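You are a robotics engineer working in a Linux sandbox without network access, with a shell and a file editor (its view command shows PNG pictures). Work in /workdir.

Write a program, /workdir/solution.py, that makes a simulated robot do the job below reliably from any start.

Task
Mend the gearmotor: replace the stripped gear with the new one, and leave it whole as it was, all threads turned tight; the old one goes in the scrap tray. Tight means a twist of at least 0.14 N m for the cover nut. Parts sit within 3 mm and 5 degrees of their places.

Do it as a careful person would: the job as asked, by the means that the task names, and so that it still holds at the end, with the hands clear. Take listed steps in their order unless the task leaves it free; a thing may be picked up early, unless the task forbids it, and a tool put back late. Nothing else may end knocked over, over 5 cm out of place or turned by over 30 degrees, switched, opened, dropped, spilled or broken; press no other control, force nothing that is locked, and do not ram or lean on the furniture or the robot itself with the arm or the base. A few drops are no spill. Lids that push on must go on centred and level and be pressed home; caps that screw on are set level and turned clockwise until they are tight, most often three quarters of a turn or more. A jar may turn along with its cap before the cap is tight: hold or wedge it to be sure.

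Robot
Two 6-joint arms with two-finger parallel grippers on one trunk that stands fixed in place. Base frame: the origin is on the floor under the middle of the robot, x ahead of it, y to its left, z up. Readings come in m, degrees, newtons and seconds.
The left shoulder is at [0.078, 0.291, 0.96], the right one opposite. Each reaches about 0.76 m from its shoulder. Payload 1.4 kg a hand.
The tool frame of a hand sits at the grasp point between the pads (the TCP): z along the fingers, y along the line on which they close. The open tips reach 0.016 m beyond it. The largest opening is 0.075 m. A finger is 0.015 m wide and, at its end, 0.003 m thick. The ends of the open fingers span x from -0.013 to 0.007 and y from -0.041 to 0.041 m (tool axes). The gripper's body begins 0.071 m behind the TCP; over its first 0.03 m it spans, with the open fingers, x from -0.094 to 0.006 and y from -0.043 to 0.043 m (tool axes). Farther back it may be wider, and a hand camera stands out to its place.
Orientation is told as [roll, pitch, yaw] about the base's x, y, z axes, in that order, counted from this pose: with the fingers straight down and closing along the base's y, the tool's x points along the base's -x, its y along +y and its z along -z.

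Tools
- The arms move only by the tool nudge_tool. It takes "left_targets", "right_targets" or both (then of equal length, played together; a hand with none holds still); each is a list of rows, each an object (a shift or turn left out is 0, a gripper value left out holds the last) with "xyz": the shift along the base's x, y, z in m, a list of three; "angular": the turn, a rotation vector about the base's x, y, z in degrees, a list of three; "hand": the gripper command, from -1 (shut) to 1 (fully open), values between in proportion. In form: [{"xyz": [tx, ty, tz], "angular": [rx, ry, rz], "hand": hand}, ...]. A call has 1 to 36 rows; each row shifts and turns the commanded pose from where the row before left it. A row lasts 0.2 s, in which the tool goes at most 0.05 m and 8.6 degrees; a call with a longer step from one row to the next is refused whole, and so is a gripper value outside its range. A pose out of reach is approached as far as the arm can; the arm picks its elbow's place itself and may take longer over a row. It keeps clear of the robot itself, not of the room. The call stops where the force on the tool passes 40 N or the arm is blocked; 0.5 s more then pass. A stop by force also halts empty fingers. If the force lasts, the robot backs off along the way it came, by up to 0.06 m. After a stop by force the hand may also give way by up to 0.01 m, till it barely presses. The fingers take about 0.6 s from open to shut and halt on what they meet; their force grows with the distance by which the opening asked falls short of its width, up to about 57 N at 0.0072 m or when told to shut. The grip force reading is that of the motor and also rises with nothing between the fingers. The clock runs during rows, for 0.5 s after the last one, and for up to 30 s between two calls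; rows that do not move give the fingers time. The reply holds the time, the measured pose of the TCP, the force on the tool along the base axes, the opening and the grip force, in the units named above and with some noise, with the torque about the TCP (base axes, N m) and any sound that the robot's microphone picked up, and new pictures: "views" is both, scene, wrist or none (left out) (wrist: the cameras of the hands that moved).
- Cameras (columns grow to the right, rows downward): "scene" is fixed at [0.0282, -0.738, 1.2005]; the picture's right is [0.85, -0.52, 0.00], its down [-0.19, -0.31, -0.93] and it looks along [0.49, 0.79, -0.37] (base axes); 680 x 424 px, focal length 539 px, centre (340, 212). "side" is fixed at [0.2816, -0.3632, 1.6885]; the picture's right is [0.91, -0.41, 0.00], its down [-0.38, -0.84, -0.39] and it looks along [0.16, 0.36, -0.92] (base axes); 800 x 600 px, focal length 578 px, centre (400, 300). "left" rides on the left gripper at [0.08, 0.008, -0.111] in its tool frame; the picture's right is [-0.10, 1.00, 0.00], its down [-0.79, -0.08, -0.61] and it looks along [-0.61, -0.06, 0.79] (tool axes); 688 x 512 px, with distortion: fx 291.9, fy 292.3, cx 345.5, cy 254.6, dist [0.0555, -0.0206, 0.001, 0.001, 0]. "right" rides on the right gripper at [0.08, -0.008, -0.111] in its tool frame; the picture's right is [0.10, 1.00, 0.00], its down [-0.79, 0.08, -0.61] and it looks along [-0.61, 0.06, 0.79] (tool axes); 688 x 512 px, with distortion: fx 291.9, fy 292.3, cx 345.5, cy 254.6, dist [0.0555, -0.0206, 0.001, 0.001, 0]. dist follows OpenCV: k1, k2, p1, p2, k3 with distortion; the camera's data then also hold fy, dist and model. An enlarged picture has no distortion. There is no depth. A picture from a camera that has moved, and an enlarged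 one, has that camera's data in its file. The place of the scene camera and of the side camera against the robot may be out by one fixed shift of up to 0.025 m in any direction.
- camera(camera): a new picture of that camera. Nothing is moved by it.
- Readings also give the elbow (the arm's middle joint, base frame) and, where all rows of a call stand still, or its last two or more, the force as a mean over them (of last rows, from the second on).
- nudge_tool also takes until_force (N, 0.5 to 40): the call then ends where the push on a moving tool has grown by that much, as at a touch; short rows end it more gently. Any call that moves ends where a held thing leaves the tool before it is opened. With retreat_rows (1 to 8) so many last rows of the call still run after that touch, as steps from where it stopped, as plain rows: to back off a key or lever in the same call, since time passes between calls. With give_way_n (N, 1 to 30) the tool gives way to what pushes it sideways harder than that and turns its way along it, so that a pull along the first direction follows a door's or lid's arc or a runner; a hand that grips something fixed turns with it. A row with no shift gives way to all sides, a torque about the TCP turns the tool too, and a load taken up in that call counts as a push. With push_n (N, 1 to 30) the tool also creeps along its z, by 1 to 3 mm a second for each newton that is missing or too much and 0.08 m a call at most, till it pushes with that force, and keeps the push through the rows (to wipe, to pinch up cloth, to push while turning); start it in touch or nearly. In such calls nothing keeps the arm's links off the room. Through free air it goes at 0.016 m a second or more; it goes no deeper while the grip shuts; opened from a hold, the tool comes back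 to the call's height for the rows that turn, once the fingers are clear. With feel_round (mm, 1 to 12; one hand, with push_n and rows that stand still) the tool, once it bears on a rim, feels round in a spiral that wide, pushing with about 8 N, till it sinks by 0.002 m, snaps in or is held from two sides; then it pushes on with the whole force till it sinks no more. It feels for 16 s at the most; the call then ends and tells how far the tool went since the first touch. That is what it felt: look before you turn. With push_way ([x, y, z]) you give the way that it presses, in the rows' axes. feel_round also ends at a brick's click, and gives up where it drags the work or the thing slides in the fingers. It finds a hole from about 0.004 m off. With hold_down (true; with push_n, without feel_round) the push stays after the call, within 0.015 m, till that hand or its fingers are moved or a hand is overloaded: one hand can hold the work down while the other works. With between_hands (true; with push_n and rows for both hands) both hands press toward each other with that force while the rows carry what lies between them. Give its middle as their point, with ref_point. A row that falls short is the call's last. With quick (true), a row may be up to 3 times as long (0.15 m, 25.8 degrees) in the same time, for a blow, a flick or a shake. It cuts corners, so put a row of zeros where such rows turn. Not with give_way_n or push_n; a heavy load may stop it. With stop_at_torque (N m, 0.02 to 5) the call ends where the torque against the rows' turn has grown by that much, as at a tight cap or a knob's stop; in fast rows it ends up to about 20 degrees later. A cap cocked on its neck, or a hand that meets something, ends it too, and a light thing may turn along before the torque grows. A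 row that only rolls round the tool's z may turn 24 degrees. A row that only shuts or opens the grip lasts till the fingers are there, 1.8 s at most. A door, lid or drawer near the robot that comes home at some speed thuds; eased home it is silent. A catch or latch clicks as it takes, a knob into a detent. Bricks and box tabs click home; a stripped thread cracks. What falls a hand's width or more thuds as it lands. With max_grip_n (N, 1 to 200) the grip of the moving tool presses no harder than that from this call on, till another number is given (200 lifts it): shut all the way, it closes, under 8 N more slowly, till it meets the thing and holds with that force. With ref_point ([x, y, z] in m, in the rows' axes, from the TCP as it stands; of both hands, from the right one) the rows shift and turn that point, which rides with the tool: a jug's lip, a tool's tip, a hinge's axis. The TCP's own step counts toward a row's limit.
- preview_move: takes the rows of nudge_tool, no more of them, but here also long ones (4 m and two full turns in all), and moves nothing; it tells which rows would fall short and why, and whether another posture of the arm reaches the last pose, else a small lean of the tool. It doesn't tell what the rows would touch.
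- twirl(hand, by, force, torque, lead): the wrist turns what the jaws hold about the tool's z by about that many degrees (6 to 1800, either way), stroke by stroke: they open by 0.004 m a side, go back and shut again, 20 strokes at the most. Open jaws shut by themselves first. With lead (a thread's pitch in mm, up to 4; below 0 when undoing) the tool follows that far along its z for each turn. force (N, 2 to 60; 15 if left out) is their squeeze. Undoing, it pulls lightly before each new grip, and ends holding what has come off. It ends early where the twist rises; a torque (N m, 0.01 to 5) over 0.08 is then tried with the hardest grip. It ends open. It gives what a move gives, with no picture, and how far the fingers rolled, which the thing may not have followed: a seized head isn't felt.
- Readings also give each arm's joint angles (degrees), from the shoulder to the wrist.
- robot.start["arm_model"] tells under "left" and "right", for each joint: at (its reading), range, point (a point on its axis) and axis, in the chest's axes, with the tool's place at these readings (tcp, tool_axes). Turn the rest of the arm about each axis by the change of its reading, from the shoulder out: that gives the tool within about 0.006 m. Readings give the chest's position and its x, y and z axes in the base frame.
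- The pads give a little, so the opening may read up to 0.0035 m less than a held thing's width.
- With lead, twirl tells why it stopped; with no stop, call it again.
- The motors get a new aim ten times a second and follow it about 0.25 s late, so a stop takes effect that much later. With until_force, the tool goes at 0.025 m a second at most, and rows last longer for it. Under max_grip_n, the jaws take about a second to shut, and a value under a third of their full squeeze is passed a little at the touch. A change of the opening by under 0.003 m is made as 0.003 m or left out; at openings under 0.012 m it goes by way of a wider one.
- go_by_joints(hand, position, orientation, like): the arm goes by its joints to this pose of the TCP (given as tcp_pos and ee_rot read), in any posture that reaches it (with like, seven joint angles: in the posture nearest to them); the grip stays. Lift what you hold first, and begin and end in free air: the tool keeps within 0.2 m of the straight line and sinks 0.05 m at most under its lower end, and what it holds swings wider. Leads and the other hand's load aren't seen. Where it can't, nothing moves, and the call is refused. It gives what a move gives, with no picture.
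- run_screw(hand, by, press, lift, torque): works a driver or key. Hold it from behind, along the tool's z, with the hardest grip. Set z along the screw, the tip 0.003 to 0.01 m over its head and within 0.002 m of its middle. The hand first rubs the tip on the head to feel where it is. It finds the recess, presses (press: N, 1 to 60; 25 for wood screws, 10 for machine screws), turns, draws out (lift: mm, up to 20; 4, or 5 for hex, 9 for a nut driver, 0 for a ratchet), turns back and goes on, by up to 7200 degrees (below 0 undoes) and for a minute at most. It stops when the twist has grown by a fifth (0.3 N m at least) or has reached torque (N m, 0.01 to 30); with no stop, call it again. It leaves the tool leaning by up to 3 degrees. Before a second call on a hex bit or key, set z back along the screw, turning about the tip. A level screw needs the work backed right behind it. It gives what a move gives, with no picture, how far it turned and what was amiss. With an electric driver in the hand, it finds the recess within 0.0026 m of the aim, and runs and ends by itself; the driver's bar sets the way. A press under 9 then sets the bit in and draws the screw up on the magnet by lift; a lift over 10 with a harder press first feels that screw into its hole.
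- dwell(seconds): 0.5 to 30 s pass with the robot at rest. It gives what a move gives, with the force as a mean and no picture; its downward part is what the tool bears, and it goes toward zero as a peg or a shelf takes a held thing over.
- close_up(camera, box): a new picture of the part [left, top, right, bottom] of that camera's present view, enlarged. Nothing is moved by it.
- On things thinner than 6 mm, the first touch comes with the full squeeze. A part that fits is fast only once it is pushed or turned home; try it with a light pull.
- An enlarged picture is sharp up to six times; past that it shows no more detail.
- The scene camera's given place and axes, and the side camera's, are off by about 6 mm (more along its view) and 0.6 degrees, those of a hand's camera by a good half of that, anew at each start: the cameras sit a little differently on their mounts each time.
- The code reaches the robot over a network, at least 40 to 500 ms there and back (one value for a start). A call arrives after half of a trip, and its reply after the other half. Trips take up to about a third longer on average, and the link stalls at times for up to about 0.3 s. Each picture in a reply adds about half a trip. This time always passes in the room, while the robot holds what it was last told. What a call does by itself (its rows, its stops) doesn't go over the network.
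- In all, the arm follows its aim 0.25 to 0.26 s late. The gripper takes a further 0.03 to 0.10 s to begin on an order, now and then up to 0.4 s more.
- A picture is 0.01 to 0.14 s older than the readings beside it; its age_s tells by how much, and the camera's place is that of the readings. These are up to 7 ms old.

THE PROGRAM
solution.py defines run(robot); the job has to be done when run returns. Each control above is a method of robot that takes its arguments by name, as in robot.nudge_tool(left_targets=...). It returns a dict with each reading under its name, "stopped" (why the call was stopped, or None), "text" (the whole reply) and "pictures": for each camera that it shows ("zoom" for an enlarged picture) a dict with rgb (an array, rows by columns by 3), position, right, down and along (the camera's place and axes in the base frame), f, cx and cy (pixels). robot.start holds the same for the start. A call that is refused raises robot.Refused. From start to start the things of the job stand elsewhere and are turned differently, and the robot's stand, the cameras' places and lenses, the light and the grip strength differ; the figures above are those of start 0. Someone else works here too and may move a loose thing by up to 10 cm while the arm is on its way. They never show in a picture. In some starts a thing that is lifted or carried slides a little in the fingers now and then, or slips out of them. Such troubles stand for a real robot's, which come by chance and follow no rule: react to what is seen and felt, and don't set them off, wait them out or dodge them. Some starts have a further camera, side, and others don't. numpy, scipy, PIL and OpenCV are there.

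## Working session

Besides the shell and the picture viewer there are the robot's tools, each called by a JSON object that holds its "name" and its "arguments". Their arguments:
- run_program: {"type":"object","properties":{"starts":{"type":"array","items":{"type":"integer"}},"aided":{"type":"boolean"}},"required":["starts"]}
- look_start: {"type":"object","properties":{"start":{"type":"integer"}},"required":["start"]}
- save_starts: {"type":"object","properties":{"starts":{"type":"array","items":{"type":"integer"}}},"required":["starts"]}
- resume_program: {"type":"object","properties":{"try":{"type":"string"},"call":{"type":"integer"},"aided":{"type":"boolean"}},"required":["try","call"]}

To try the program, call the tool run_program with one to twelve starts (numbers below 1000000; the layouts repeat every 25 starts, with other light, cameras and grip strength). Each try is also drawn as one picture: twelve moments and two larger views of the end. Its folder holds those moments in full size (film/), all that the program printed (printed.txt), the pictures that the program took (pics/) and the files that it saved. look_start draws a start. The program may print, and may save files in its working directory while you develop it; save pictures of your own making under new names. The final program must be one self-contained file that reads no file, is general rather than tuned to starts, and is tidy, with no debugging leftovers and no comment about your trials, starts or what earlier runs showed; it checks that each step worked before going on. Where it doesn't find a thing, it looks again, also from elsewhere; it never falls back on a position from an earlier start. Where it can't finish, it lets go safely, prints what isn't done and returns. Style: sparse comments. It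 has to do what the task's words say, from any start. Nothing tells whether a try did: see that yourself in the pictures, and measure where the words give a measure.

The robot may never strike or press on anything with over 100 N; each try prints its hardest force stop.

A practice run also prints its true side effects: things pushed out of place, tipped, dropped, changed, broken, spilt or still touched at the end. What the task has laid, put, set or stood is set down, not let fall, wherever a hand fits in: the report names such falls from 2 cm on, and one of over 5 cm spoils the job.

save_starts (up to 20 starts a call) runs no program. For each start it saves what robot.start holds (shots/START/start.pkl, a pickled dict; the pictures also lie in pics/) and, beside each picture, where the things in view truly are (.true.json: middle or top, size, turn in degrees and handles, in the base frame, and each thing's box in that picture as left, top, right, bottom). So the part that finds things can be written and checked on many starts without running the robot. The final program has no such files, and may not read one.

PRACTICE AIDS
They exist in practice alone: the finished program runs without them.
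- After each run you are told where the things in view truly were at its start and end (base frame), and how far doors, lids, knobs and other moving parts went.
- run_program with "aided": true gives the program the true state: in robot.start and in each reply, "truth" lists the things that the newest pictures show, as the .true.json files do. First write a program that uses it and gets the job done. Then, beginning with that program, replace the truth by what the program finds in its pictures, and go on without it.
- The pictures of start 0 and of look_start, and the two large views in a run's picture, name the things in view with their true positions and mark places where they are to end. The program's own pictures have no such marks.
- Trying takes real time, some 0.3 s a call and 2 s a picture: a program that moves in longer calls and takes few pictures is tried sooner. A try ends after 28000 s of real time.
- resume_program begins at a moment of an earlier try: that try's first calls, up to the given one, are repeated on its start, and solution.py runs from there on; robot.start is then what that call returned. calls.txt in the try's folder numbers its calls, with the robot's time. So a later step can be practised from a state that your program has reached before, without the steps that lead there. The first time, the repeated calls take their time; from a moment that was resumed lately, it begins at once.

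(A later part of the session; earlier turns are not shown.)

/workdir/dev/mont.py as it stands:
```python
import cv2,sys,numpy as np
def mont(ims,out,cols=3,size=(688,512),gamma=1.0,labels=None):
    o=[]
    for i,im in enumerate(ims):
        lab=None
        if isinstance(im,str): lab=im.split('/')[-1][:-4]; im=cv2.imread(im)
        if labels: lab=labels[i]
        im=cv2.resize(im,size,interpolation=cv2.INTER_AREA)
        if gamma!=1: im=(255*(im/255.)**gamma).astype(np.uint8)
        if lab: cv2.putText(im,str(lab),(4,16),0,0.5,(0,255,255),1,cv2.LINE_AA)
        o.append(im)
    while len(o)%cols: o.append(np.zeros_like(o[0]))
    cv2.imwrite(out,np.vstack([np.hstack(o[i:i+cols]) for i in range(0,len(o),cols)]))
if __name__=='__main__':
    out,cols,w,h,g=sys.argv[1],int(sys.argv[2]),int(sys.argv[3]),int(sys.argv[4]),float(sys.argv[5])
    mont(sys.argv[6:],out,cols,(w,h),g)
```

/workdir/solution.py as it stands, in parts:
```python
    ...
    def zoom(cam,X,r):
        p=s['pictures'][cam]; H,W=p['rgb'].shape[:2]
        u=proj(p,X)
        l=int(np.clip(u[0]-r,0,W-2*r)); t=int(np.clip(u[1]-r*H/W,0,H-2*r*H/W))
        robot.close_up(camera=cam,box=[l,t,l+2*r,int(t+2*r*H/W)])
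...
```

```bash
cd /workdir; cat > dev/geo.py <<'EOF'
"""Mend the gearmotor. Lengths are in mm and angles in degrees unless they go to the robot."""
import itertools

import cv2
import numpy as np
from scipy.ndimage import gaussian_filter1d
from scipy.optimize import least_squares
from scipy.spatial import ConvexHull
from scipy.spatial.transform import Rotation

# ---------------------------------------------------------------- geometry

X, Y, Z = np.eye(3)
DOWN = np.diag([-1.0, 1.0, -1.0])
norm = np.linalg.norm


def unit(v):
    return v / np.maximum(norm(v, axis=-1, keepdims=True), 1e-12)


def rot(vector):
    return cv2.Rodrigues(np.radians(np.asarray(vector, float)))[0]


def turn_of(R):
    return Rotation.from_matrix(R).as_rotvec(degrees=True)


def pose(p=(0, 0, 0), R=np.eye(3)):
    T = np.eye(4)
    T[:3, :3], T[:3, 3] = R, p
    return T


def inv(T):
    return pose(-T[:3, :3].T @ T[:3, 3], T[:3, :3].T)


def apply(T, points):
    return np.asarray(points, float) @ T[:3, :3].T + T[:3, 3]


def shifted(T, by):
    return pose(T[:3, 3] + by, T[:3, :3])


def twist(d):
    return pose(d[:3], rot(d[3:]))


def untwist(T):
    return np.r_[T[:3, 3], turn_of(T[:3, :3])]


def angle_between(a, b):
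    return np.degrees(np.arccos(np.clip(unit(a) @ unit(b), -1, 1)))


def swing(a, b):
    """The shortest rotation that takes direction a to direction b."""
    axis = np.cross(a, b)
    if norm(axis) < 1e-9:
        axis = np.cross(a, X if abs(a[0]) < 0.9 else Y)
    return rot(unit(axis) * angle_between(a, b))


def wrap(angle):
    return (angle + 180) % 360 - 180


class Hull:
    """A convex solid. Creases are tracked only where it is marked as sharp."""

    def __init__(self, points, stuff, sharp=False, tracked=True):
        self.points, self.stuff, self.sharp, self.tracked = np.array(points, float), stuff, sharp, tracked
        hull = ConvexHull(self.points)
        self.planes, face = np.unique(hull.equations.round(5) + 0.0, axis=0, return_inverse=True)
        face = face.ravel()
        self.edges = np.array([(*np.delete(hull.simplices[i], k), face[i], face[j])
                               for i, near in enumerate(hull.neighbors) for k, j in enumerate(near) if face[i] < face[j]])
        self.centre = (self.points.min(0) + self.points.max(0)) / 2
        self.reach = norm(self.points - self.centre, axis=1).max()

    def distance(self, points):
        return (points @ self.planes[:, :3].T + self.planes[:, 3]).max(-1)

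    def hit(self, eye, rays):
        rate = rays @ self.planes[:, :3].T
        t = -(self.planes[:, :3] @ eye + self.planes[:, 3]) / np.where(np.abs(rate) < 1e-12, 1e-12, rate)
        enter = np.where(rate < 0, t, -np.inf).max(1)
        leave = np.where(rate >= 0, t, np.inf).min(1)
        return np.where((enter < leave) & (enter > 0), enter, np.inf)

    def outline(self, eye, step):
        facing = self.planes[:, :3] @ eye + self.planes[:, 3] > 0
        for a, b, f, g in self.edges:
            if facing[f] != facing[g] or (self.sharp and facing[f]):
                yield line_samples(self.points[a], self.points[b], step) + (facing[f] == facing[g],)


class Round:
    """An upright cylinder."""

    def __init__(self, u, v, radius, low, high, stuff, tracked=True):
        self.xy, self.radius, self.low, self.high = np.array([u, v], float), radius, low, high
        self.stuff, self.tracked = stuff, tracked
        self.centre = np.array([u, v, (low + high) / 2])
        self.reach = np.hypot(radius, (high - low) / 2)

    def distance(self, points):
        out = norm(points[..., :2] - self.xy, axis=-1) - self.radius
        up = np.maximum(self.low - points[..., 2], points[..., 2] - self.high)
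        return np.minimum(np.maximum(out, up), 0) + np.hypot(np.maximum(out, 0), np.maximum(up, 0))

    def hit(self, eye, rays):
        o = eye[:2] - self.xy
        a, b = (rays[:, :2] ** 2).sum(1) + 1e-12, rays[:, :2] @ o
        square = b * b - a * (o @ o - self.radius ** 2)
        root = np.sqrt(np.maximum(square, 0))
        caps = (np.array([[self.low], [self.high]]) - eye[2]) / np.where(np.abs(rays[:, 2]) < 1e-12, 1e-12, rays[:, 2])
        enter, leave = np.maximum((-b - root) / a, caps.min(0)), np.minimum((-b + root) / a, caps.max(0))
        return np.where((square > 0) & (enter < leave) & (enter > 0), enter, np.inf)

    def outline(self, eye, step):
        o = eye[:2] - self.xy
        count = max(10, int(2 * np.pi * self.radius / step))
        a = (np.arange(count) + 0.5) * 2 * np.pi / count
        out = np.c_[np.cos(a), np.sin(a)]
        side = out @ o > self.radius
        for z, cap in ((self.high, eye[2] > self.high), (self.low, eye[2] < self.low)):
            ring = np.c_[self.xy + self.radius * out, np.full(count, z)]
            along = np.c_[-out[:, 1], out[:, 0], np.zeros(count)]
            yield ring[side != cap], along[side != cap], False
            if cap:
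                yield ring[side], along[side], True
        if norm(o) > self.radius:
            for sign in (-1, 1):
                a = np.arctan2(o[1], o[0]) + sign * np.arccos(self.radius / norm(o))
                xy = self.xy + self.radius * np.array([np.cos(a), np.sin(a)])
                yield line_samples(np.r_[xy, self.low], np.r_[xy, self.high], step) + (False,)


def line_samples(a, b, step):
    count = int(norm(b - a) / step)
    share = (np.arange(count)[:, None] + 0.5) / max(count, 1)
    return a + share * (b - a), np.tile(unit(b - a), (count, 1))


def block(us, vs, zs, stuff, chamfer=0.0, tracked=True):
    corners = np.array(list(itertools.product(us, vs, zs)), float)
    inward = np.sign(corners.mean(0) - corners)
    if chamfer:
        corners = np.vstack([corners + chamfer * inward * (1 - axis) for axis in np.eye(3)])
    return Hull(corners, stuff, sharp=not chamfer, tracked=tracked)


def cast(bodies, eye, rays):
    """Distance to, and stuff of, the first solid that each unit ray meets. A body is (solids, pose)."""
    depth, stuff = np.full(len(rays), np.inf), np.full(len(rays), MAT)
    for solids, T in bodies:
        o, d = apply(inv(T), eye), rays @ T[:3, :3]
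        for solid in solids:
            to = solid.centre - o
            near = np.flatnonzero(to @ to - (d @ to) ** 2 < solid.reach ** 2)
            if len(near):
                t = solid.hit(o, d[near])
                first = t < depth[near]
                depth[near[first]], stuff[near[first]] = t[first], solid.stuff
    return depth, stuff


# ---------------------------------------------------------------- pictures

MAT, STEEL, BLUE, BRASS, BLACK, BROWN, WHITE, RED, HIDDEN = range(9)
# Red-green and blue-yellow chroma and darkness of each stuff.
LOOKS = np.array([[-0.26, 0.0, 0], [-0.01, 0.0, 0], [-0.18, 0.40, 0], [0.06, -0.32, 0], [0.0, 0.0, 0.25],
                  [0.13, -0.20, 0], [0.0, -0.02, 0], [0.70, -0.35, 0], [0.0, 0.0, 0.25]])


class View:
    """A picture without distortion, with its camera's pose as the robot reads it."""

    def __init__(self, picture):
        self.rgb = np.ascontiguousarray(picture['rgb'])
        self.f, self.c = float(picture['f']), np.array([picture['cx'], picture['cy']], float) - 0.5
        self.size = np.array(self.rgb.shape[1::-1])
        if picture.get('dist') is not None:
            K = np.array([[self.f, 0, self.c[0]], [0, picture['fy'], self.c[1]], [0, 0, 1]])
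            flat = np.array([[self.f, 0, self.c[0]], [0, self.f, self.c[1]], [0, 0, 1]])
            self.rgb = cv2.undistort(self.rgb, K, np.array(picture['dist'], float), None, flat)
        axes = np.array([picture['right'], picture['down'], picture['along']], float).T
        self.T = pose(1000 * np.array(picture['position']), Rotation.from_matrix(axes).as_matrix())
        self.image = self.rgb.astype(np.float32)

    def project(self, points):
        return self.f * points[..., :2] / np.maximum(points[..., 2:], 1.0) + self.c

    def rays(self, pixels):
        pixels = np.asarray(pixels, float)
        return unit(np.concatenate([(pixels - self.c) / self.f, np.ones(pixels.shape[:-1] + (1,))], -1))

    def inside(self, pixels, margin=0):
        return ((pixels >= margin) & (pixels <= self.size - 1 - margin)).all(-1)

    def sample(self, pixels, image=None):
        pixels = pixels.astype(np.float32)
        return cv2.remap(self.image if image is None else image, pixels[..., 0], pixels[..., 1], cv2.INTER_LINEAR,
                         borderMode=cv2.BORDER_REPLICATE)


def looks(rgb):
    total = rgb.sum(-1) + 12
    r, g, b = np.moveaxis(rgb, -1, 0) / total
    return np.stack([r - g, b - (r + g) / 2, -0.17 * np.log(total)], -1)


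class Edges:
    """The visible edges of a body in a view, with the picture's colours across each of them."""

    def __init__(self, view, solids, T, others, spacing, span, creases=True):
        eye = inv(T)[:3, 3]
        step = spacing * max(60.0, min(s.distance(eye) for s in solids)) / view.f
        pieces = [(p, d, np.full(len(p), crease)) for s in solids if s.tracked
                  for p, d, crease in s.outline(eye, step) if creases or not crease]
        points, along, crease = (np.concatenate(column) for column in zip(*pieces))
        seen = apply(T, points)
        pixel = view.project(seen)
        tangent = unit(view.project(apply(T, points + 0.1 * along)) - pixel)
        normal = tangent[:, ::-1] * [1, -1]
        keep = np.flatnonzero(view.inside(pixel, 4) & (seen[:, 2] > 20))
        bodies = [(solids, T)] + list(others)
        aside = np.array([0, -1, 1, -3, 3])[:, None, None] * max(1.5, view.f / 400)
        depth, stuff = cast(bodies, np.zeros(3), view.rays(pixel[keep] + aside * normal[keep]).reshape(-1, 3))
        depth, stuff = depth.reshape(5, -1), stuff.reshape(5, -1)
        good = (depth[0] > norm(seen[keep], axis=1) - 0.5) & (stuff != HIDDEN).all(0)
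        keep = keep[good]
        self.view, self.points, self.pixel, self.normal = view, points[keep], pixel[keep], normal[keep]
        self.sides, self.crease = stuff[1:3, good], crease[keep]
        self.offsets = np.arange(-span, span + 0.01, 0.5 if span < 10 else 1.0)
        self.colours = np.zeros((0, len(self.offsets), 3))
        if len(keep):
            across = self.pixel[:, None] + self.offsets[:, None] * self.normal[:, None]
            self.colours = np.mean([view.sample(across + k * tangent[keep, None]) for k in (-1.5, 0, 1.5)], 0)

    def offset(self, T):
        return ((self.view.project(apply(T, self.points)) - self.pixel) * self.normal).sum(1)

    def rates(self, T):
        """Pixels across each edge per unit of a twist in the body's frame."""
        seen = apply(T, self.points)
        lean = (self.normal * seen[:, :2]).sum(1) / seen[:, 2]
        pull = (np.c_[self.normal, -lean] * self.view.f / seen[:, 2:]) @ T[:3, :3]
        return np.c_[pull, np.radians(np.cross(self.points, pull))]

    def strength(self):
        """How much each offset looks like the expected edge (0..1), and the place of the peak near it."""
        per_pixel = 1 / (self.offsets[1] - self.offsets[0])
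        slope = norm(gaussian_filter1d(self.colours, 0.7 * per_pixel, axis=1, order=1, mode='nearest'), axis=2)
        left, right = np.roll(slope, 1, 1), np.roll(slope, -1, 1)
        peak = (slope > left) & (slope >= right)
        peak[:, [0, -1]] = False
        place = self.offsets + 0.5 * (right - left) / np.maximum(2 * slope - left - right, 1e-6) / per_pixel
        change = 3.6 * per_pixel * gaussian_filter1d(looks(self.colours), 1.3 * per_pixel, axis=1, order=1, mode='nearest')
        expected = LOOKS[self.sides[1]] - LOOKS[self.sides[0]]
        size = norm(expected, axis=1)
        match = np.einsum('ijk,ik->ij', change, expected) / np.maximum(size, 0.1)[:, None] ** 2
        contrast = np.clip(slope * per_pixel / (0.07 * self.colours.mean(2) + 3), 0, 1)
        typed = np.clip(1.6 * match, 0, 1) * np.sqrt(contrast)
        return peak * np.where(size[:, None] > 0.1, typed, 0.5 * contrast), np.where(peak, place, self.offsets)


def search(edges, T, spread, rng):
    """The twist within the spread (a covariance) that lays most edges onto edges in the picture."""
    strength, _ = edges.strength()
    rates, rows = edges.rates(T), np.arange(len(strength))
    root = np.linalg.cholesky(spread + 1e-9 * np.eye(6))
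    rates = (rates @ root).astype(np.float32)
    best, width = np.zeros((1, 6)), 1.0
    reach = np.sqrt((rates ** 2).sum(1)).mean()
    for blur in np.geomspace(max(1.5, 0.35 * reach), 1.0, 6):
        score = np.log(0.15 + np.minimum(1, 2.5 * blur * gaussian_filter1d(strength, blur, axis=1, mode='constant')))
        tries = np.vstack([best, best[rng.integers(len(best), size=1200)] + width * rng.standard_normal((1200, 6))])
        column = np.clip(np.rint(tries.astype(np.float32) @ rates.T - edges.offsets[0]), 0, len(edges.offsets) - 1)
        total = score[rows, column.astype(int)].mean(1) - 0.004 * (tries ** 2).sum(1)
        best, width = tries[np.argsort(-total)[:25]], min(0.6 * width, 1.2 * blur / reach)
    return root @ best[0]


def settle(edges, T, prior, spread, scales):
    """Refine the body's pose in the camera; returns it, its information and the share of edges that were met."""
    data = [(e, *e.strength()) for e in edges if len(e.points)]
    info, met = np.linalg.inv(spread + 1e-9 * np.eye(6)), 0.0
    for scale in scales:
        info = np.linalg.inv(spread + 1e-9 * np.eye(6))
        pull, hits = -info @ untwist(inv(prior) @ T), [np.zeros(1)]
        for e, strength, place in data:
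            miss = place - e.offset(T)[:, None]
            vote = strength * np.exp(-0.5 * (miss / scale) ** 2)
            rows, best = np.arange(len(vote)), vote.argmax(1)
            e.miss, e.weight = miss[rows, best], vote[rows, best] / (0.1 + vote.sum(1))
            rates = e.rates(T)
            info = info + rates.T @ (rates * e.weight[:, None]) / 4
            pull = pull + rates.T @ (e.weight * e.miss) / 4
            hits.append(vote[rows, best] > 0.15)
        T, met = T @ twist(np.linalg.solve(info, pull)), np.concatenate(hits).mean()
    return T, info, met


def track(views, solids, prior, spread, others=(), rough=True):
    """Fit a body to views from one camera pose. The other bodies stay where they are in the camera's frame."""
    T, view = prior, views[0]
    if rough:
        edges = Edges(view, solids, T, others, 9, 45, creases=False)
        if len(edges.points) < 12:
            return prior, np.linalg.inv(spread + 1e-9 * np.eye(6)), 0.0
        T = T @ twist(search(edges, T, spread, np.random.default_rng(0)))
        T, _, _ = settle([Edges(view, solids, T, others, 6, 9)], T, prior, spread, [3, 3, 2, 2, 1.5, 1.5])
    T, _, _ = settle([Edges(v, solids, T, others, 5, 7) for v in views], T, prior, spread, [2.5, 2, 1.5, 1.2, 1, 1])
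    return settle([Edges(v, solids, T, others, 4, 4) for v in views], T, prior, spread, [1, 0.8, 0.8, 0.8])
EOF
cat > dev/dbg.py <<'EOF'
import json,cv2,numpy as np
from geo import *
def load(path):
    path=path[:-4] if path.endswith('.png') else path
    p=json.load(open(path+'.json')); p['rgb']=cv2.imread(path+'.png')[:,:,::-1]; return View(p)
def overlay(view,items,k=2,gamma=1.0):
    im=cv2.resize(view.rgb[:,:,::-1],None,fx=k,fy=k,interpolation=cv2.INTER_CUBIC)
    if gamma!=1: im=(255*(im/255.)**gamma).astype(np.uint8)
    for solids,T,others in items:
        e=Edges(view,solids,T,others,4,4)
        if not len(e.points): continue
        settle([e],T,T,np.eye(6)*1e-8,[1])
        for p,w in zip(e.pixel,e.weight):
            cv2.circle(im,tuple(np.round(((p+0.5)*k-0.5)*16).astype(int)),16,(255,0,255) if w>0.45 else (0,0,255),-1,cv2.LINE_AA,4)
    return im
EOF
cat > dev/cal1.py <<'EOF'
import sys,glob,pickle; sys.path.insert(0,'/workdir/dev')
from dbg import *
from mont import mont
D=dict(bu=129.5,bv=44.5,bz=8,bc=1,su=122.5,sv=37.8,sr=3.3,sz=9.2,k0=105,k1=119,kv=30.5,kz=47,kc=1.5,ku0=107.5,ku1=119,kv2=31,kz2=51,
 du=107,dv=26,dz0=48,dz1=51,c0=103,c1=118.5,cv0=15,cv1=25,cz=54.5,cc=0.7,csu=113.8,csv=19.8,csr=3.2,csz=56.1,pr=4.5,
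 ou=108,ov=14,oz0=93,oz1=99,r0=-60.5,r1=31,rv=4,rz=109,rc=1,hu=51.6,hr=8,hz=103,nr=10,nz0=103,nz1=112,nh=2.7,ncr=6)
def model(D):
    g=lambda k:D[k]
    S=[block((-g('bu'),g('bu')),(-g('bv'),g('bv')),(0,g('bz')),STEEL,g('bc')),
       block((-g('du'),g('du')),(-g('dv'),g('dv')),(g('dz0'),g('dz1')),STEEL),
       block((-g('ou'),g('ou')),(-g('ov'),g('ov')),(g('oz0'),g('oz1')),STEEL),
       block((g('r0'),g('r1')),(-g('rv'),g('rv')),(97,g('rz')),STEEL,g('rc')),
       Round(g('hu'),0,g('hr'),99,g('hz'),BRASS), Round(g('hu'),0,3,99,117,HIDDEN,False)]
    for s in(-1,1):
        S+=[block((s*g('k0'),s*g('k1')),(-g('kv'),g('kv')),(g('bz')-2,g('kz')),BLUE,g('kc')),
            block((s*g('ku0'),s*g('ku1')),(-g('kv2'),g('kv2')),(g('kz')-2,g('kz2')),BLUE,1),
            Round(s*98,0,g('pr'),51,93,STEEL), Round(s*98,0,g('nr'),g('nz0'),g('nz1'),BRASS), Round(s*98,0,g('ncr'),99,g('nz0'),BRASS), Round(s*98,0,g('nh'),g('nz1')-.01,g('nz1')+.01,BLACK)]
        for t in(-1,1):
            S+=[Round(s*g('su'),t*g('sv'),g('sr'),g('bz'),g('sz'),STEEL),
                block((s*g('c0'),s*g('c1')),(t*g('cv0'),t*g('cv1')),(51,g('cz')),BLACK,g('cc')),
                Round(s*g('csu'),t*g('csv'),g('csr'),g('cz'),g('csz'),STEEL)]
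    for u,r,z in[(-57,18,53),(-31.5,19,60),(-5,20,67),(22,20.5,74),(51.5,21.5,81)]:
        S+=[Round(u,0,r,z,z+5,HIDDEN,False),Round(u,0,7,z,z+15,HIDDEN,False)]
    return S
def finger(s,w):
    w=w/2
    a=[(x,s*(w+y),z) for x,y,z in[(7,-1,17),(-8,-1,17),(7,4,17),(-8,4,17),(7,-1,-5),(7,12,-5),(-35,-1,-5),(-35,8,-5)]]
    b=[(x,s*(w+y),z) for x,y,z in[(7,-1,-5),(7,12,-5),(-35,-1,-5),(-35,8,-5),(8,-1,-60),(8,38,-48),(8,38,-72),(-96,-1,-60),(-96,38,-50)]]
    return [Hull(a,HIDDEN,tracked=False),Hull(b,HIDDEN,tracked=False)]
def gripper(w): return finger(1,w)+finger(-1,w)+[block((-96,10),(-48,48),(-150,-53),HIDDEN,tracked=False)]
MOUNT=pose([80,8,-111],Rotation.from_matrix(np.array([[-0.10,1,0],[-0.79,-0.08,-0.61],[-0.61,-0.06,0.79]]).T).as_matrix())
W=pose([410,180,740],rot([0,0,-90]))
if __name__=='__main__':
    S=model(D); G=[(gripper(75),inv(MOUNT))]
    d='/workdir/runs/005_start20/pics/'
    L=sorted(glob.glob(d+'*left.png'))[1:]; Zs=sorted(glob.glob(d+'*zoom.png'))[4:]
    sets=[([load(a),load(b)],G) for a,b in zip(L,Zs)]
    d='/workdir/runs/003_start20/pics/'
    sets+=[([load(d+'%03d_zoom'%i) for i in ii],[]) for ii in([1,2,3,4],[6,7,8])]
    import time
    out=[];ims=[]
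    for vs,o in sets:
        t=time.time()
        P=inv(vs[0].T)@W
        T,info,met=track(vs,S,P,np.diag([6,6,6,2,2,2.])**2,o)
        print(np.round(untwist(inv(P)@T),1),round(met,2),np.round(np.sqrt(np.diag(np.linalg.inv(info))),2),round(time.time()-t,2))
        out.append(T); ims.append(overlay(vs[1],[(S,T,o)],1))
    pickle.dump(out,open('/tmp/poses.pkl','wb'))
    mont([ims[i] for i in (1,3,7,8,10,11)],'/tmp/a.png',3)
EOF
python3 dev/cal1.py
```

```text
[-5.7 -3.3  2.9 -0.9  0.   1.2] 0.85 [0.18 0.1  0.33 0.04 0.09 0.06] 0.3
[-6.2  0.6  0.6 -0.6  0.2  1.5] 0.9 [0.16 0.04 0.19 0.03 0.07 0.02] 0.44
[-6.   1.6  0.1 -0.8  0.3  1.5] 0.89 [0.06 0.04 0.22 0.03 0.05 0.03] 0.46
[-2.9  3.   0.6 -0.8 -0.5  1.5] 0.84 [0.12 0.08 0.34 0.05 0.08 0.05] 0.32
[-3.7 -1.2  0.3 -0.3  0.3  1.5] 0.78 [0.06 0.07 0.17 0.06 0.05 0.04] 0.47
[-3.9 -4.   0.8 -0.4  0.1  1.1] 0.8 [0.06 0.05 0.11 0.05 0.06 0.04] 0.26
[-5.1 -5.3  1.9 -0.2  0.4  1.3] 0.83 [0.06 0.07 0.16 0.06 0.05 0.04] 0.18
[-2.7 -2.8 -0.8 -1.4  0.   1.8] 0.78 [0.05 0.06 0.07 0.05 0.04 0.03] 0.22
[-1.7 -6.  -0.6 -1.2 -0.3  1.1] 0.78 [0.05 0.08 0.08 0.06 0.04 0.04] 0.21
[-0.4 -4.7  2.1 -1.3 -0.2  1.6] 0.91 [0.19 0.05 0.19 0.03 0.1  0.03] 0.26
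[ 0.9 -6.6  2.8 -1.2  0.2  1.3] 0.89 [0.06 0.05 0.22 0.03 0.05 0.03] 0.32
[-4.6  0.3 -6.9 -0.6  0.4  0. ] 0.7 [0.19 0.1  0.13 0.03 0.01 0.01] 0.51
[-5.  -2.5 -6.9 -0.4 -0.   0.3] 0.73 [0.09 0.03 0.17 0.01 0.02 0.01] 0.36
```

View /tmp/a.png

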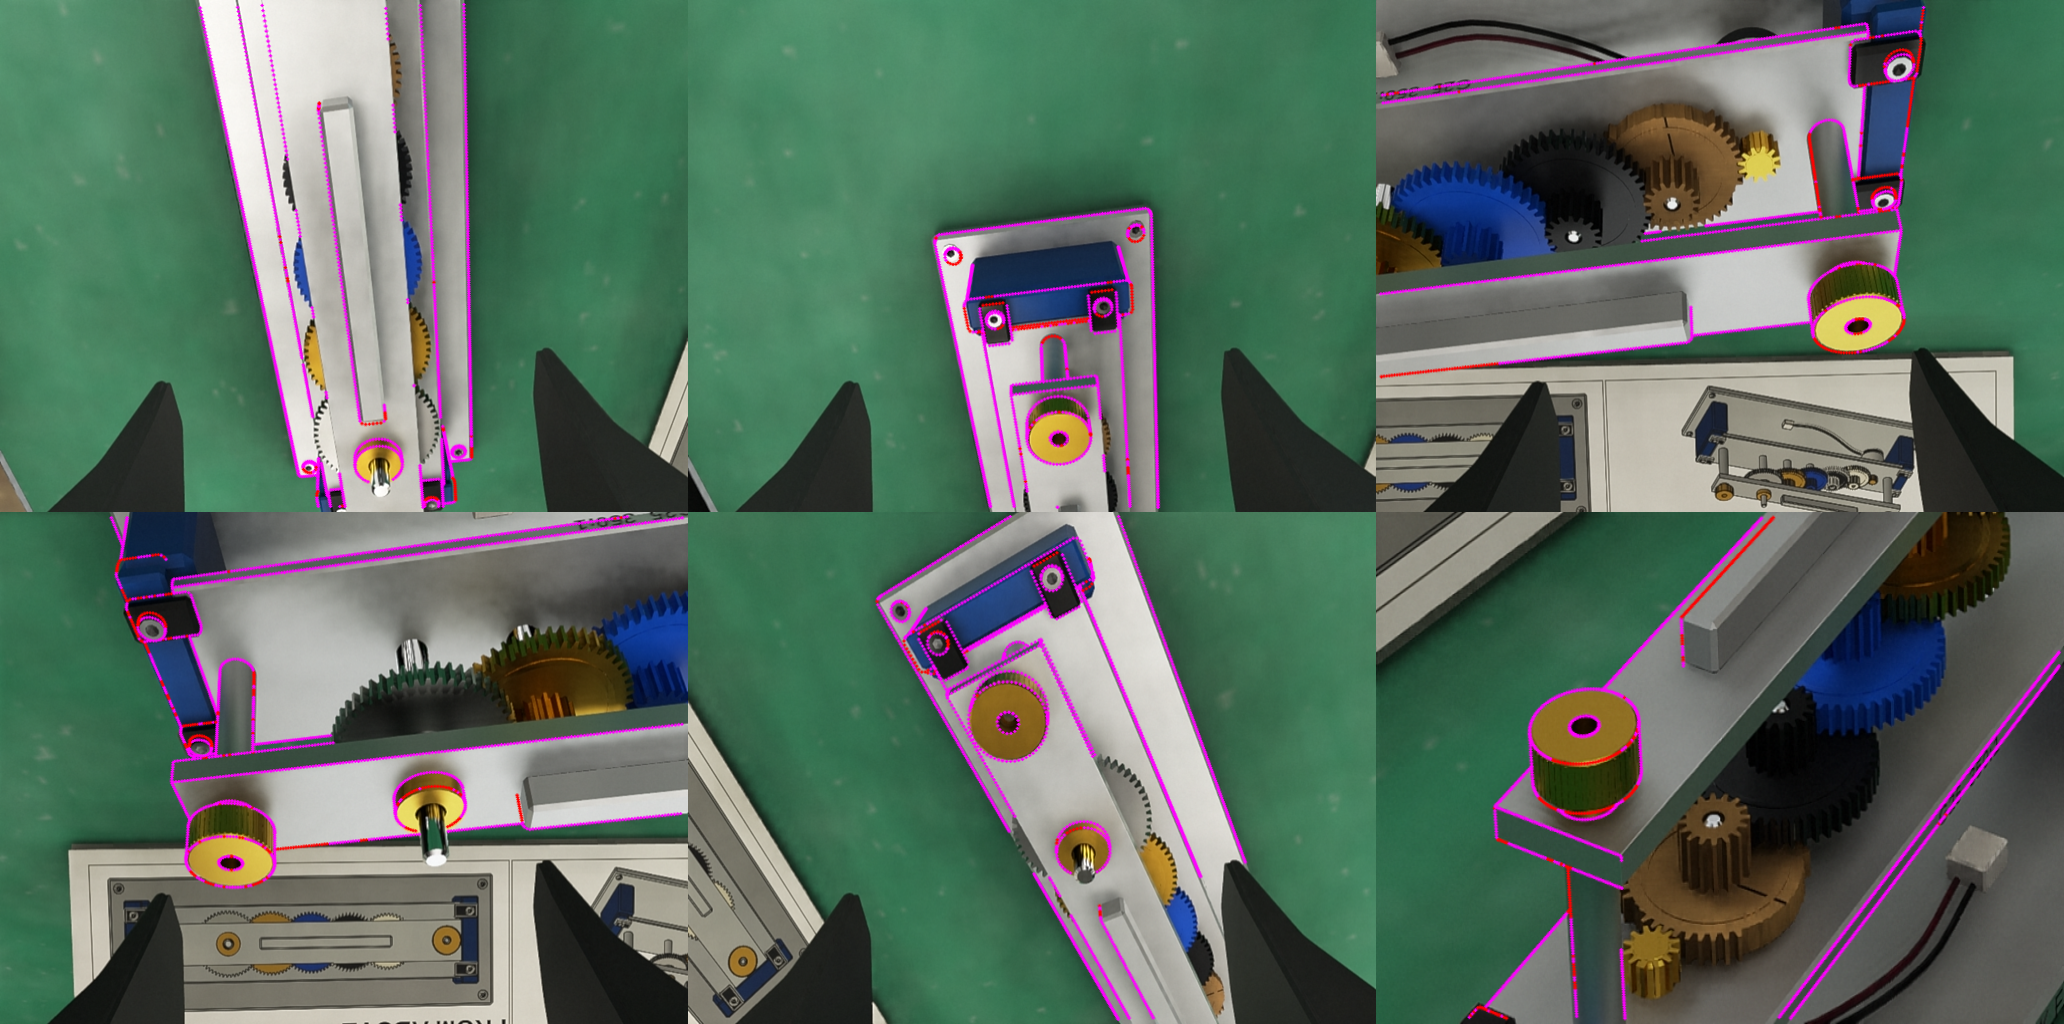

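```bash
cd /workdir; cat > dev/refine.py <<'EOF'
from dbg import *
def bounds(s):
    if isinstance(s,Hull): return s.points.min(0),s.points.max(0)
    return np.r_[s.xy-s.radius,s.low],np.r_[s.xy+s.radius,s.high]
def refine(model,D,free,sets,iters=4,scales=(3,2,1.2,1),sigma=1.0):
    """sets: list of dict(views,T,others,key(optional arg for model)); refines D[free] and T in place"""
    for it in range(iters):
        n=len(free); H=np.eye(n)/sigma**2; g=np.zeros(n); keep=[]; cache={}
        for st in sets:
            key=st.get('key')
            if key not in cache:
                mk=(lambda d:model(d,key)) if key is not None else model
                S=mk(D); B=np.array([bounds(s) for s in S]); dB=[]
                for k in free:
                    d=dict(D); d[k]+=0.05; dB.append((np.array([bounds(s) for s in mk(d)])-B)/0.05)
                cache[key]=S,B,np.array(dB)
            S,B,dB=cache[key]
            es=[Edges(v,S,st['T'],st['others'],3,8) for v in st['views']]; es=[e for e in es if len(e.points)]
            sc=scales[min(it,len(scales)-1)]
            st['T'],_,st['met']=settle(es,st['T'],st['T'],np.eye(6)*4,[sc]*3)
            settle(es,st['T'],st['T'],np.eye(6)*1e-9,[sc])
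            Js,Ks,ws,ms=[],[],[],[]
            for e in es:
                dist=np.array([np.abs(s.distance(e.points))+(0 if s.tracked else 9)+1e-6*s.reach for s in S]); own=dist.argmin(0)
                t=(e.points-B[own,0])/(B[own,1]-B[own,0])
                dp=dB[:,own,0]*(1-t)+dB[:,own,1]*t
                J=e.rates(st['T']); Js.append(J); Ks.append(np.einsum('kij,ij->ik',dp,J[:,:3])); ws.append(e.weight); ms.append(e.miss)
            J,K,w,m=map(np.concatenate,(Js,Ks,ws,ms))
            A=J.T@(J*w[:,None])+np.eye(6)*0.01; C=J.T@(K*w[:,None]); a=J.T@(w*m)
            H+=K.T@(K*w[:,None])-C.T@np.linalg.solve(A,C); g+=K.T@(w*m)-C.T@np.linalg.solve(A,a)
            st['rms']=np.sqrt((w*m*m).sum()/w.sum())
        d=np.linalg.solve(H,g)
        for k,x in zip(free,d): D[k]=round(D[k]+x,3)
    sd=np.sqrt(np.diag(np.linalg.inv(H)))
    print(' '.join(f'{k}={D[k]:.2f}({s:.2f})' for k,s in zip(free,sd)))
    print('met',np.round([s['met'] for s in sets],2)); print('rms',np.round([s['rms'] for s in sets],2))
EOF
cat > dev/cal2.py <<'EOF'
from cal1 import *
from refine import refine
G=[(gripper(75),inv(MOUNT))]
d='/workdir/runs/005_start20/pics/'
L=sorted(glob.glob(d+'*left.png'))[1:]; Zs=sorted(glob.glob(d+'*zoom.png'))[4:]
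sets=[dict(views=[load(a),load(b)],others=G) for a,b in zip(L,Zs)]
d='/workdir/runs/003_start20/pics/'
sets+=[dict(views=[load(d+'%03d_zoom'%i) for i in ii],others=[]) for ii in([1,2,3,4],[6,7,8])]
for s,T in zip(sets,pickle.load(open('/tmp/poses.pkl','rb'))): s['T']=T
D.update(csz=57.5,cz=55.5,r1=30.4,hz=104,sz=10,su=123,sv=38,ku0=108.5,k1=118)
free=[k for k in D if k not in('bc','kc','cc','rc','oz1')]
refine(model,D,free,sets,10,(3,3,2.5,2,2,1.5,1.2,1))
pickle.dump((D,[s['T'] for s in sets]),open('/tmp/cal2.pkl','wb'))
S=model(D)
ims=[overlay(sets[i]['views'][j],[(S,sets[i]['T'],sets[i]['others'])],2) for i,j in((7,1),(8,1),(11,3),(12,1))]
mont([ims[0][:500,700:1376],ims[1][:500,100:776],ims[2][200:700,:676],ims[3][:600,788:1600]],'/tmp/a.png',2,(676,500))
EOF
cd dev; time python3 cal2.py
```

```text
bu=129.59(0.02) bv=44.75(0.01) bz=7.86(0.04) su=123.19(0.02) sv=38.10(0.02) sr=3.38(0.01) sz=8.75(0.04) k0=102.63(0.05) k1=119.91(0.03) kv=29.95(0.02) kz=46.39(0.06) ku0=108.18(0.02) ku1=119.94(0.02) kv2=30.02(0.02) kz2=50.97(0.03) du=108.05(0.02) dv=26.07(0.01) dz0=46.62(0.02) dz1=49.97(0.02) c0=103.36(0.02) c1=119.84(0.02) cv0=15.26(0.01) cv1=24.88(0.01) cz=54.78(0.03) csu=114.12(0.02) csv=20.04(0.01) csr=2.86(0.01) csz=56.04(0.03) pr=5.00(0.01) ou=108.00(0.01) ov=13.95(0.01) oz0=93.18(0.02) r0=-60.17(0.04) r1=30.25(0.03) rv=3.65(0.01) rz=111.97(0.03) hu=51.27(0.02) hr=7.91(0.01) hz=104.11(0.03) nr=10.04(0.01) nz0=103.65(0.02) nz1=111.73(0.01) nh=2.56(0.01) ncr=6.07(0.02)
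met [0.94 0.91 0.95 0.94 0.93 0.96 0.92 0.88 0.88 0.94 0.97 0.91 0.9 ]
rms [0.55 0.57 0.56 0.61 0.61 0.7  0.67 0.48 0.48 0.58 0.56 0.45 0.57]
real	0m19.918s
user	0m35.238s
sys	0m0.711s
```

View /tmp/a.png

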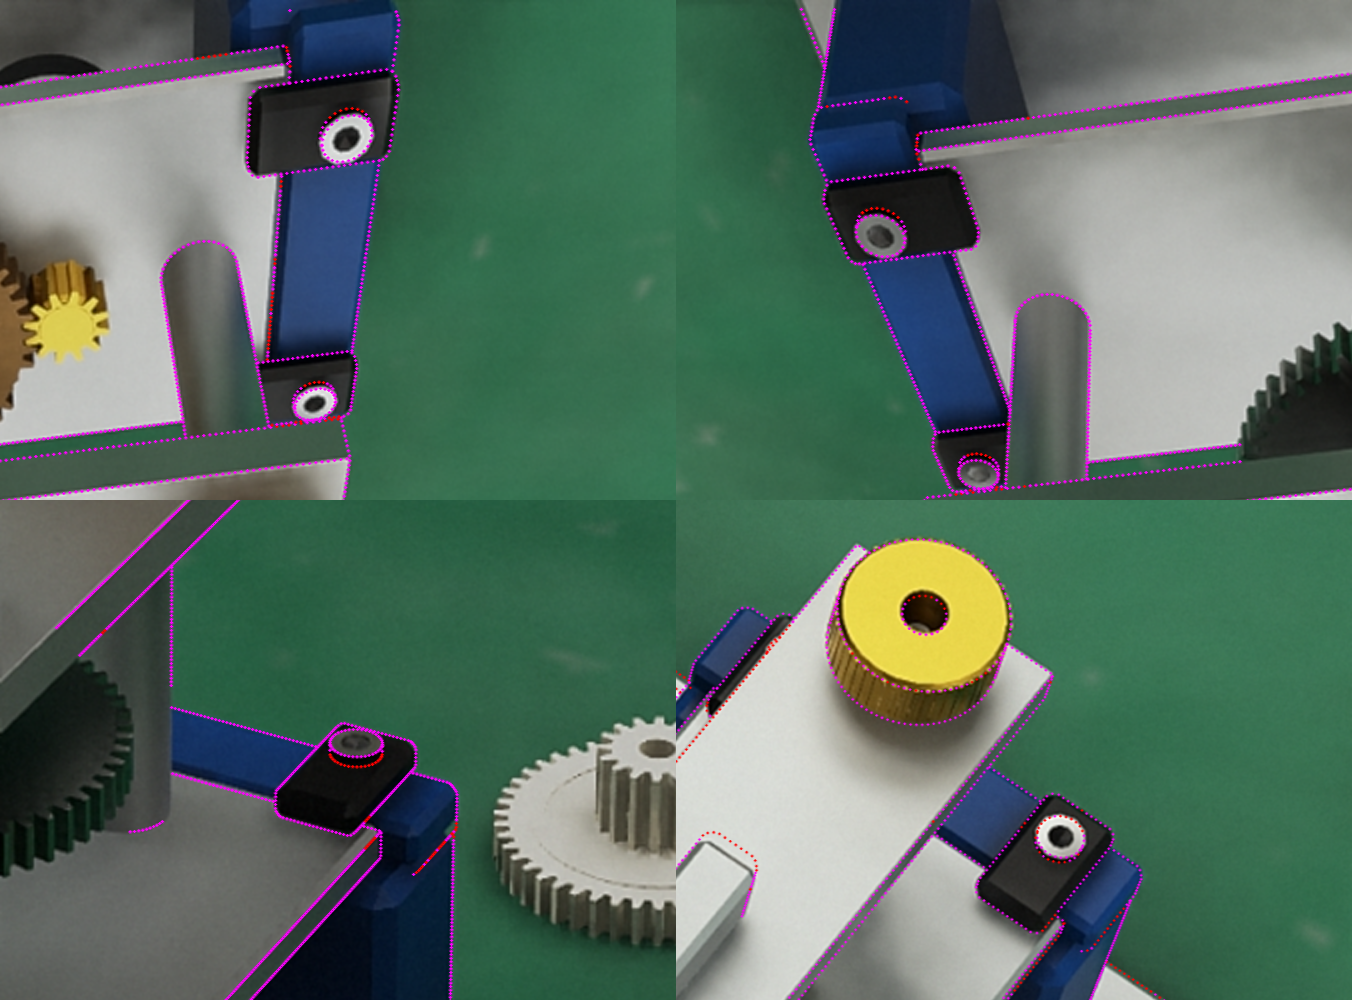

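```bash
cd /workdir; cat > dev/kin.py <<'EOF'
from geo import *
# ---------------------------------------------------------------- kinematics


class Chain:
    """One arm's links. Angles: azimuth, shoulder, elbow, wrist pitch, wrist tilt, roll."""

    def __init__(self, start, side):
        model = start['arm_model'][side]
        point = 1000 * (np.array(model['point']) + start['chest position'])
        tcp = 1000 * (np.array(model['tcp']) + start['chest position'])
        tool = np.array(model['tool_axes'])
        self.base = np.r_[point[0, :2], point[1, 2]]
        self.shoulder = norm(point[1] - self.base)
        self.upper, self.fore = norm(point[3] - point[1]), norm(point[4] - point[3])
        self.drop = norm(np.cross(point[4] - point[5], model['axis'][5]))
        self.wrist = np.array([tool[0] @ (point[6] - tcp), 0, tool[2] @ (point[5] - tcp)])
        self.bend = model['at'][3] - angle_between(point[3] - point[1], point[4] - point[3])
        self.limits = np.array(model['range'], float)[[0, 1, 3, 4, 5, 6]]
        if model['axis'][0][2] < 0:
            self.limits[0] = -self.limits[0, ::-1]

    def joints(self, T):
        """Joint angles for a tool pose, and by how much the pose is within the straight arm's reach."""
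        wrist = apply(T, self.wrist) - self.base
        azimuth = np.arctan2(wrist[1], wrist[0])
        out = np.array([np.cos(azimuth), np.sin(azimuth), 0])
        across, z = np.array([-out[1], out[0], 0]), T[:3, 2]
        pitch = np.arctan2(z @ out, z[2]) % (2 * np.pi)
        r = wrist @ out - self.shoulder - self.drop * np.sin(pitch)
        h = wrist[2] - self.drop * np.cos(pitch)
        span = np.hypot(r, h)
        bend = np.arccos(np.clip((span ** 2 - self.upper ** 2 - self.fore ** 2) / (2 * self.upper * self.fore), -1, 1))
        lean = np.arctan2(r, h) - np.arctan2(self.fore * np.sin(bend), self.upper + self.fore * np.cos(bend))
        hinge = np.cos(pitch) * out - np.sin(pitch) * Z
        roll = np.arctan2(-T[:3, 1] @ hinge, T[:3, 0] @ hinge)
        q = np.degrees([azimuth, lean, bend, pitch - lean - bend, np.arcsin(np.clip(z @ across, -1, 1)), roll])
        return q + [0, 0, self.bend, -self.bend, 90, 0], self.upper + self.fore - span

    def frames(self, q):
        """The tool pose for joint angles, with a point and the direction of each joint's axis."""
        links = [(self.base, Z, q[0]), (self.shoulder * X, Y, q[1]), (self.upper * Z, Y, q[2] - self.bend),
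                 (self.fore * Z, Y, q[3] + self.bend), (self.drop * Z, -X, q[4] - 90), (0 * Z, Z, q[5])]
        T, points, axes = np.eye(4), [], []
        for offset, axis, angle in links:
            T = T @ pose(offset, rot(axis * angle))
            points.append(T[:3, 3])
            axes.append(T[:3, :3] @ axis)
        return T @ pose(-self.wrist), np.array(points), np.array(axes)

    def slack(self, T):
        """Roughly how many degrees or mm the pose is clear of the arm's limits."""
        q, spare = self.joints(T)
        return min((q - self.limits[:, 0]).min(), (self.limits[:, 1] - q).min(), spare / 2)
EOF
cat > dev/t_kin.py <<'EOF'
from cal1 import *
from kin import *
st=pickle.load(open('/workdir/shots/20/start.pkl','rb'))
for side in('left','right'):
    c=Chain(st,side); print(vars(c))
    T=pose(1000*np.array(st[side+'_tcp_pos']),Rotation.from_euler('xyz',st[side+'_ee_rot'],degrees=True).as_matrix()@DOWN)
    q,sp=c.joints(T); print(np.round(q,1),st[side+'_joint angles'],sp,np.abs(c.frames(q)[0]-T).max())
    v=View(st['pictures'][side]); print(np.round(inv(T)@v.T,4))
c=Chain(st,'left')
T=pose([400,110,880],rot([0,-25,0])@DOWN); q,_=c.joints(T); print(q,np.abs(c.frames(q)[0]-T).max())
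D,Ts=pickle.load(open('/tmp/cal2.pkl','rb'))
d='/workdir/runs/005_start20/pics/'
L=sorted(glob.glob(d+'*left.png'))[1:]
read=[load(a).T for a in L]; true=[W@inv(T) for T in Ts[:11]]
v=View(st['pictures']['left']); T0=pose(1000*np.array(st['left_tcp_pos']),Rotation.from_euler('xyz',st['left_ee_rot'],degrees=True).as_matrix()@DOWN)
M=inv(T0)@v.T
qs=[c.joints(r@inv(M))[0] for r in read]
for q,t in zip(qs,true): print(np.round(q,1),np.round(c.joints(t@inv(M))[0]-q,2))
def res(x):
    r=[]
    for q,t in zip(qs,true):
        r+=list(untwist(inv(c.frames(q+x[:6])[0]@twist(x[6:12]))@t@inv(M))*[1,1,1,3,3,3])
    return np.r_[r,x[:6]/3,x[6:9]/3,x[9:12]/.4]
s=least_squares(res,np.zeros(12)); print(np.round(s.x,2)); print(np.round(s.fun[:66].reshape(-1,6)/[1,1,1,3,3,3],2))
EOF
cd dev; python3 t_kin.py
```

```text
{'base': array([ 60., 300., 960.]), 'shoulder': np.float64(20.017991907281807), 'upper': np.float64(264.045185527023), 'fore': np.float64(252.24291863202026), 'drop': np.float64(74.03486641816521), 'wrist': array([ -43.90143,    0.     , -166.27215]), 'bend': np.float64(13.747974055778784), 'limits': array([[-173.,  148.],
       [ -88.,  118.],
       [   2.,  175.],
       [ -88.,   88.],
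       [   2.,  178.],
       [-118.,  118.]])}
[-21.7   1.1  91.5  87.4  90.2 -21.7] [21.8, 1.1, 0.0, 91.5, 87.4, 90.2, 21.8] 114.19011672677226 2.2737367544323206e-13
[[-9.740000e-02 -7.869000e-01 -6.093000e-01  8.000630e+01]
 [ 9.952000e-01 -7.700000e-02 -5.970000e-02  7.787600e+00]
 [ 1.000000e-04 -6.122000e-01  7.907000e-01 -1.110133e+02]
 [ 0.000000e+00  0.000000e+00  0.000000e+00  1.000000e+00]]
{'base': array([  60., -300.,  960.]), 'shoulder': np.float64(20.011246837716055), 'upper': np.float64(263.9785786763766), 'fore': np.float64(252.30802603167425), 'drop': np.float64(73.93547625219836), 'wrist': array([ -43.99198,    0.     , -166.33769]), 'bend': np.float64(13.747124497038904), 'limits': array([[-148.,  173.],
       [ -88.,  118.],
       [   2.,  175.],
       [ -88.,   88.],
       [   2.,  178.],
       [-118.,  118.]])}
[44.6 18.8 75.4 86.  90.1 44.4] [44.6, 18.9, 0.0, 75.4, 86.0, 89.9, 44.3] 72.97482055264612 1.1368683772161603e-13
[[ 9.790000e-02 -7.876000e-01 -6.084000e-01  8.061340e+01]
 [ 9.952000e-01  7.790000e-02  5.940000e-02 -7.513400e+00]
 [ 6.000000e-04 -6.112000e-01  7.914000e-01 -1.108063e+02]
 [ 0.000000e+00  0.000000e+00  0.000000e+00  1.000000e+00]]
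[-31.54395631  17.95651919 107.45953664  32.91079414 102.77328628
 -29.08906823] 2.2737367544323206e-13
[-34.8  35.1  65.1  79.2  90.   54.8] [-0.79 -1.07  2.13 -2.07  0.16  0.45]
[-22.4  24.5  88.7  67.1  90.1  67.6] [-1.03 -1.02  1.74 -1.61  0.    0.54]
[-12.   20.   95.1  65.1  90.2  78. ] [-0.92 -1.18  1.72 -1.42  0.03  0.66]
[-2.2 18.4 97.1 64.7 90.3 87.7] [-0.83 -1.3   1.56 -1.06  0.36  0.73]
[ -5.   18.4 101.7  60.   89.9  -4.6] [-0.28 -0.48  0.82 -1.43 -0.21  1.24]
[-19.1  21.8  96.3  61.4  89.8 -19. ] [-0.28  0.52 -0.57 -0.37 -0.12  0.9 ]
[-31.4  30.1  84.4  65.1  89.8 -31.2] [-0.12  0.76 -0.88 -0.22 -0.32  1.13]
[ -9.4   7.5 120.7  27.4  94.1  -8.4] [-0.64 -0.48  0.34 -0.65  0.13  0.92]
[-31.4  17.5 107.8  32.9 102.5 -28.8] [-0.24 -0.12  0.06 -0.61 -0.05  1.13]
[-12.2  22.8  90.3  66.6  90.4 -81.7] [-0.15 -0.81  1.35 -1.85  0.18  1.45]
[-23.2  28.5  81.9  69.3  90.3 -93. ] [ 0.1  -0.86  1.55 -1.94  0.22  1.41]
[-0.33 -0.82  1.44 -1.51  0.09  1.06 -3.15 -1.81 -0.42  0.11  0.1   0.04]
[[ 0.69 -0.44  1.71 -0.24 -0.12 -0.2 ]
 [-1.04 -0.68  0.53 -0.08 -0.19  0.14]
 [-0.34 -0.25 -0.45 -0.09 -0.17  0.15]
 [ 0.93 -0.19 -2.03 -0.04  0.17  0.13]
 [ 0.5   1.17 -0.08  0.2  -0.28  0.09]
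 [-1.06 -0.03 -0.37 -0.05  0.42 -0.26]
 [-1.02 -0.37  0.5  -0.03  0.58 -0.18]
 [-0.12 -0.44 -1.08 -0.02 -0.01  0.11]
 [-0.19  0.32  0.26 -0.11  0.15  0.  ]
 [ 1.45  0.37  0.21  0.29 -0.26  0.17]
 [-0.15  0.34  0.76  0.25 -0.22 -0.12]]
```

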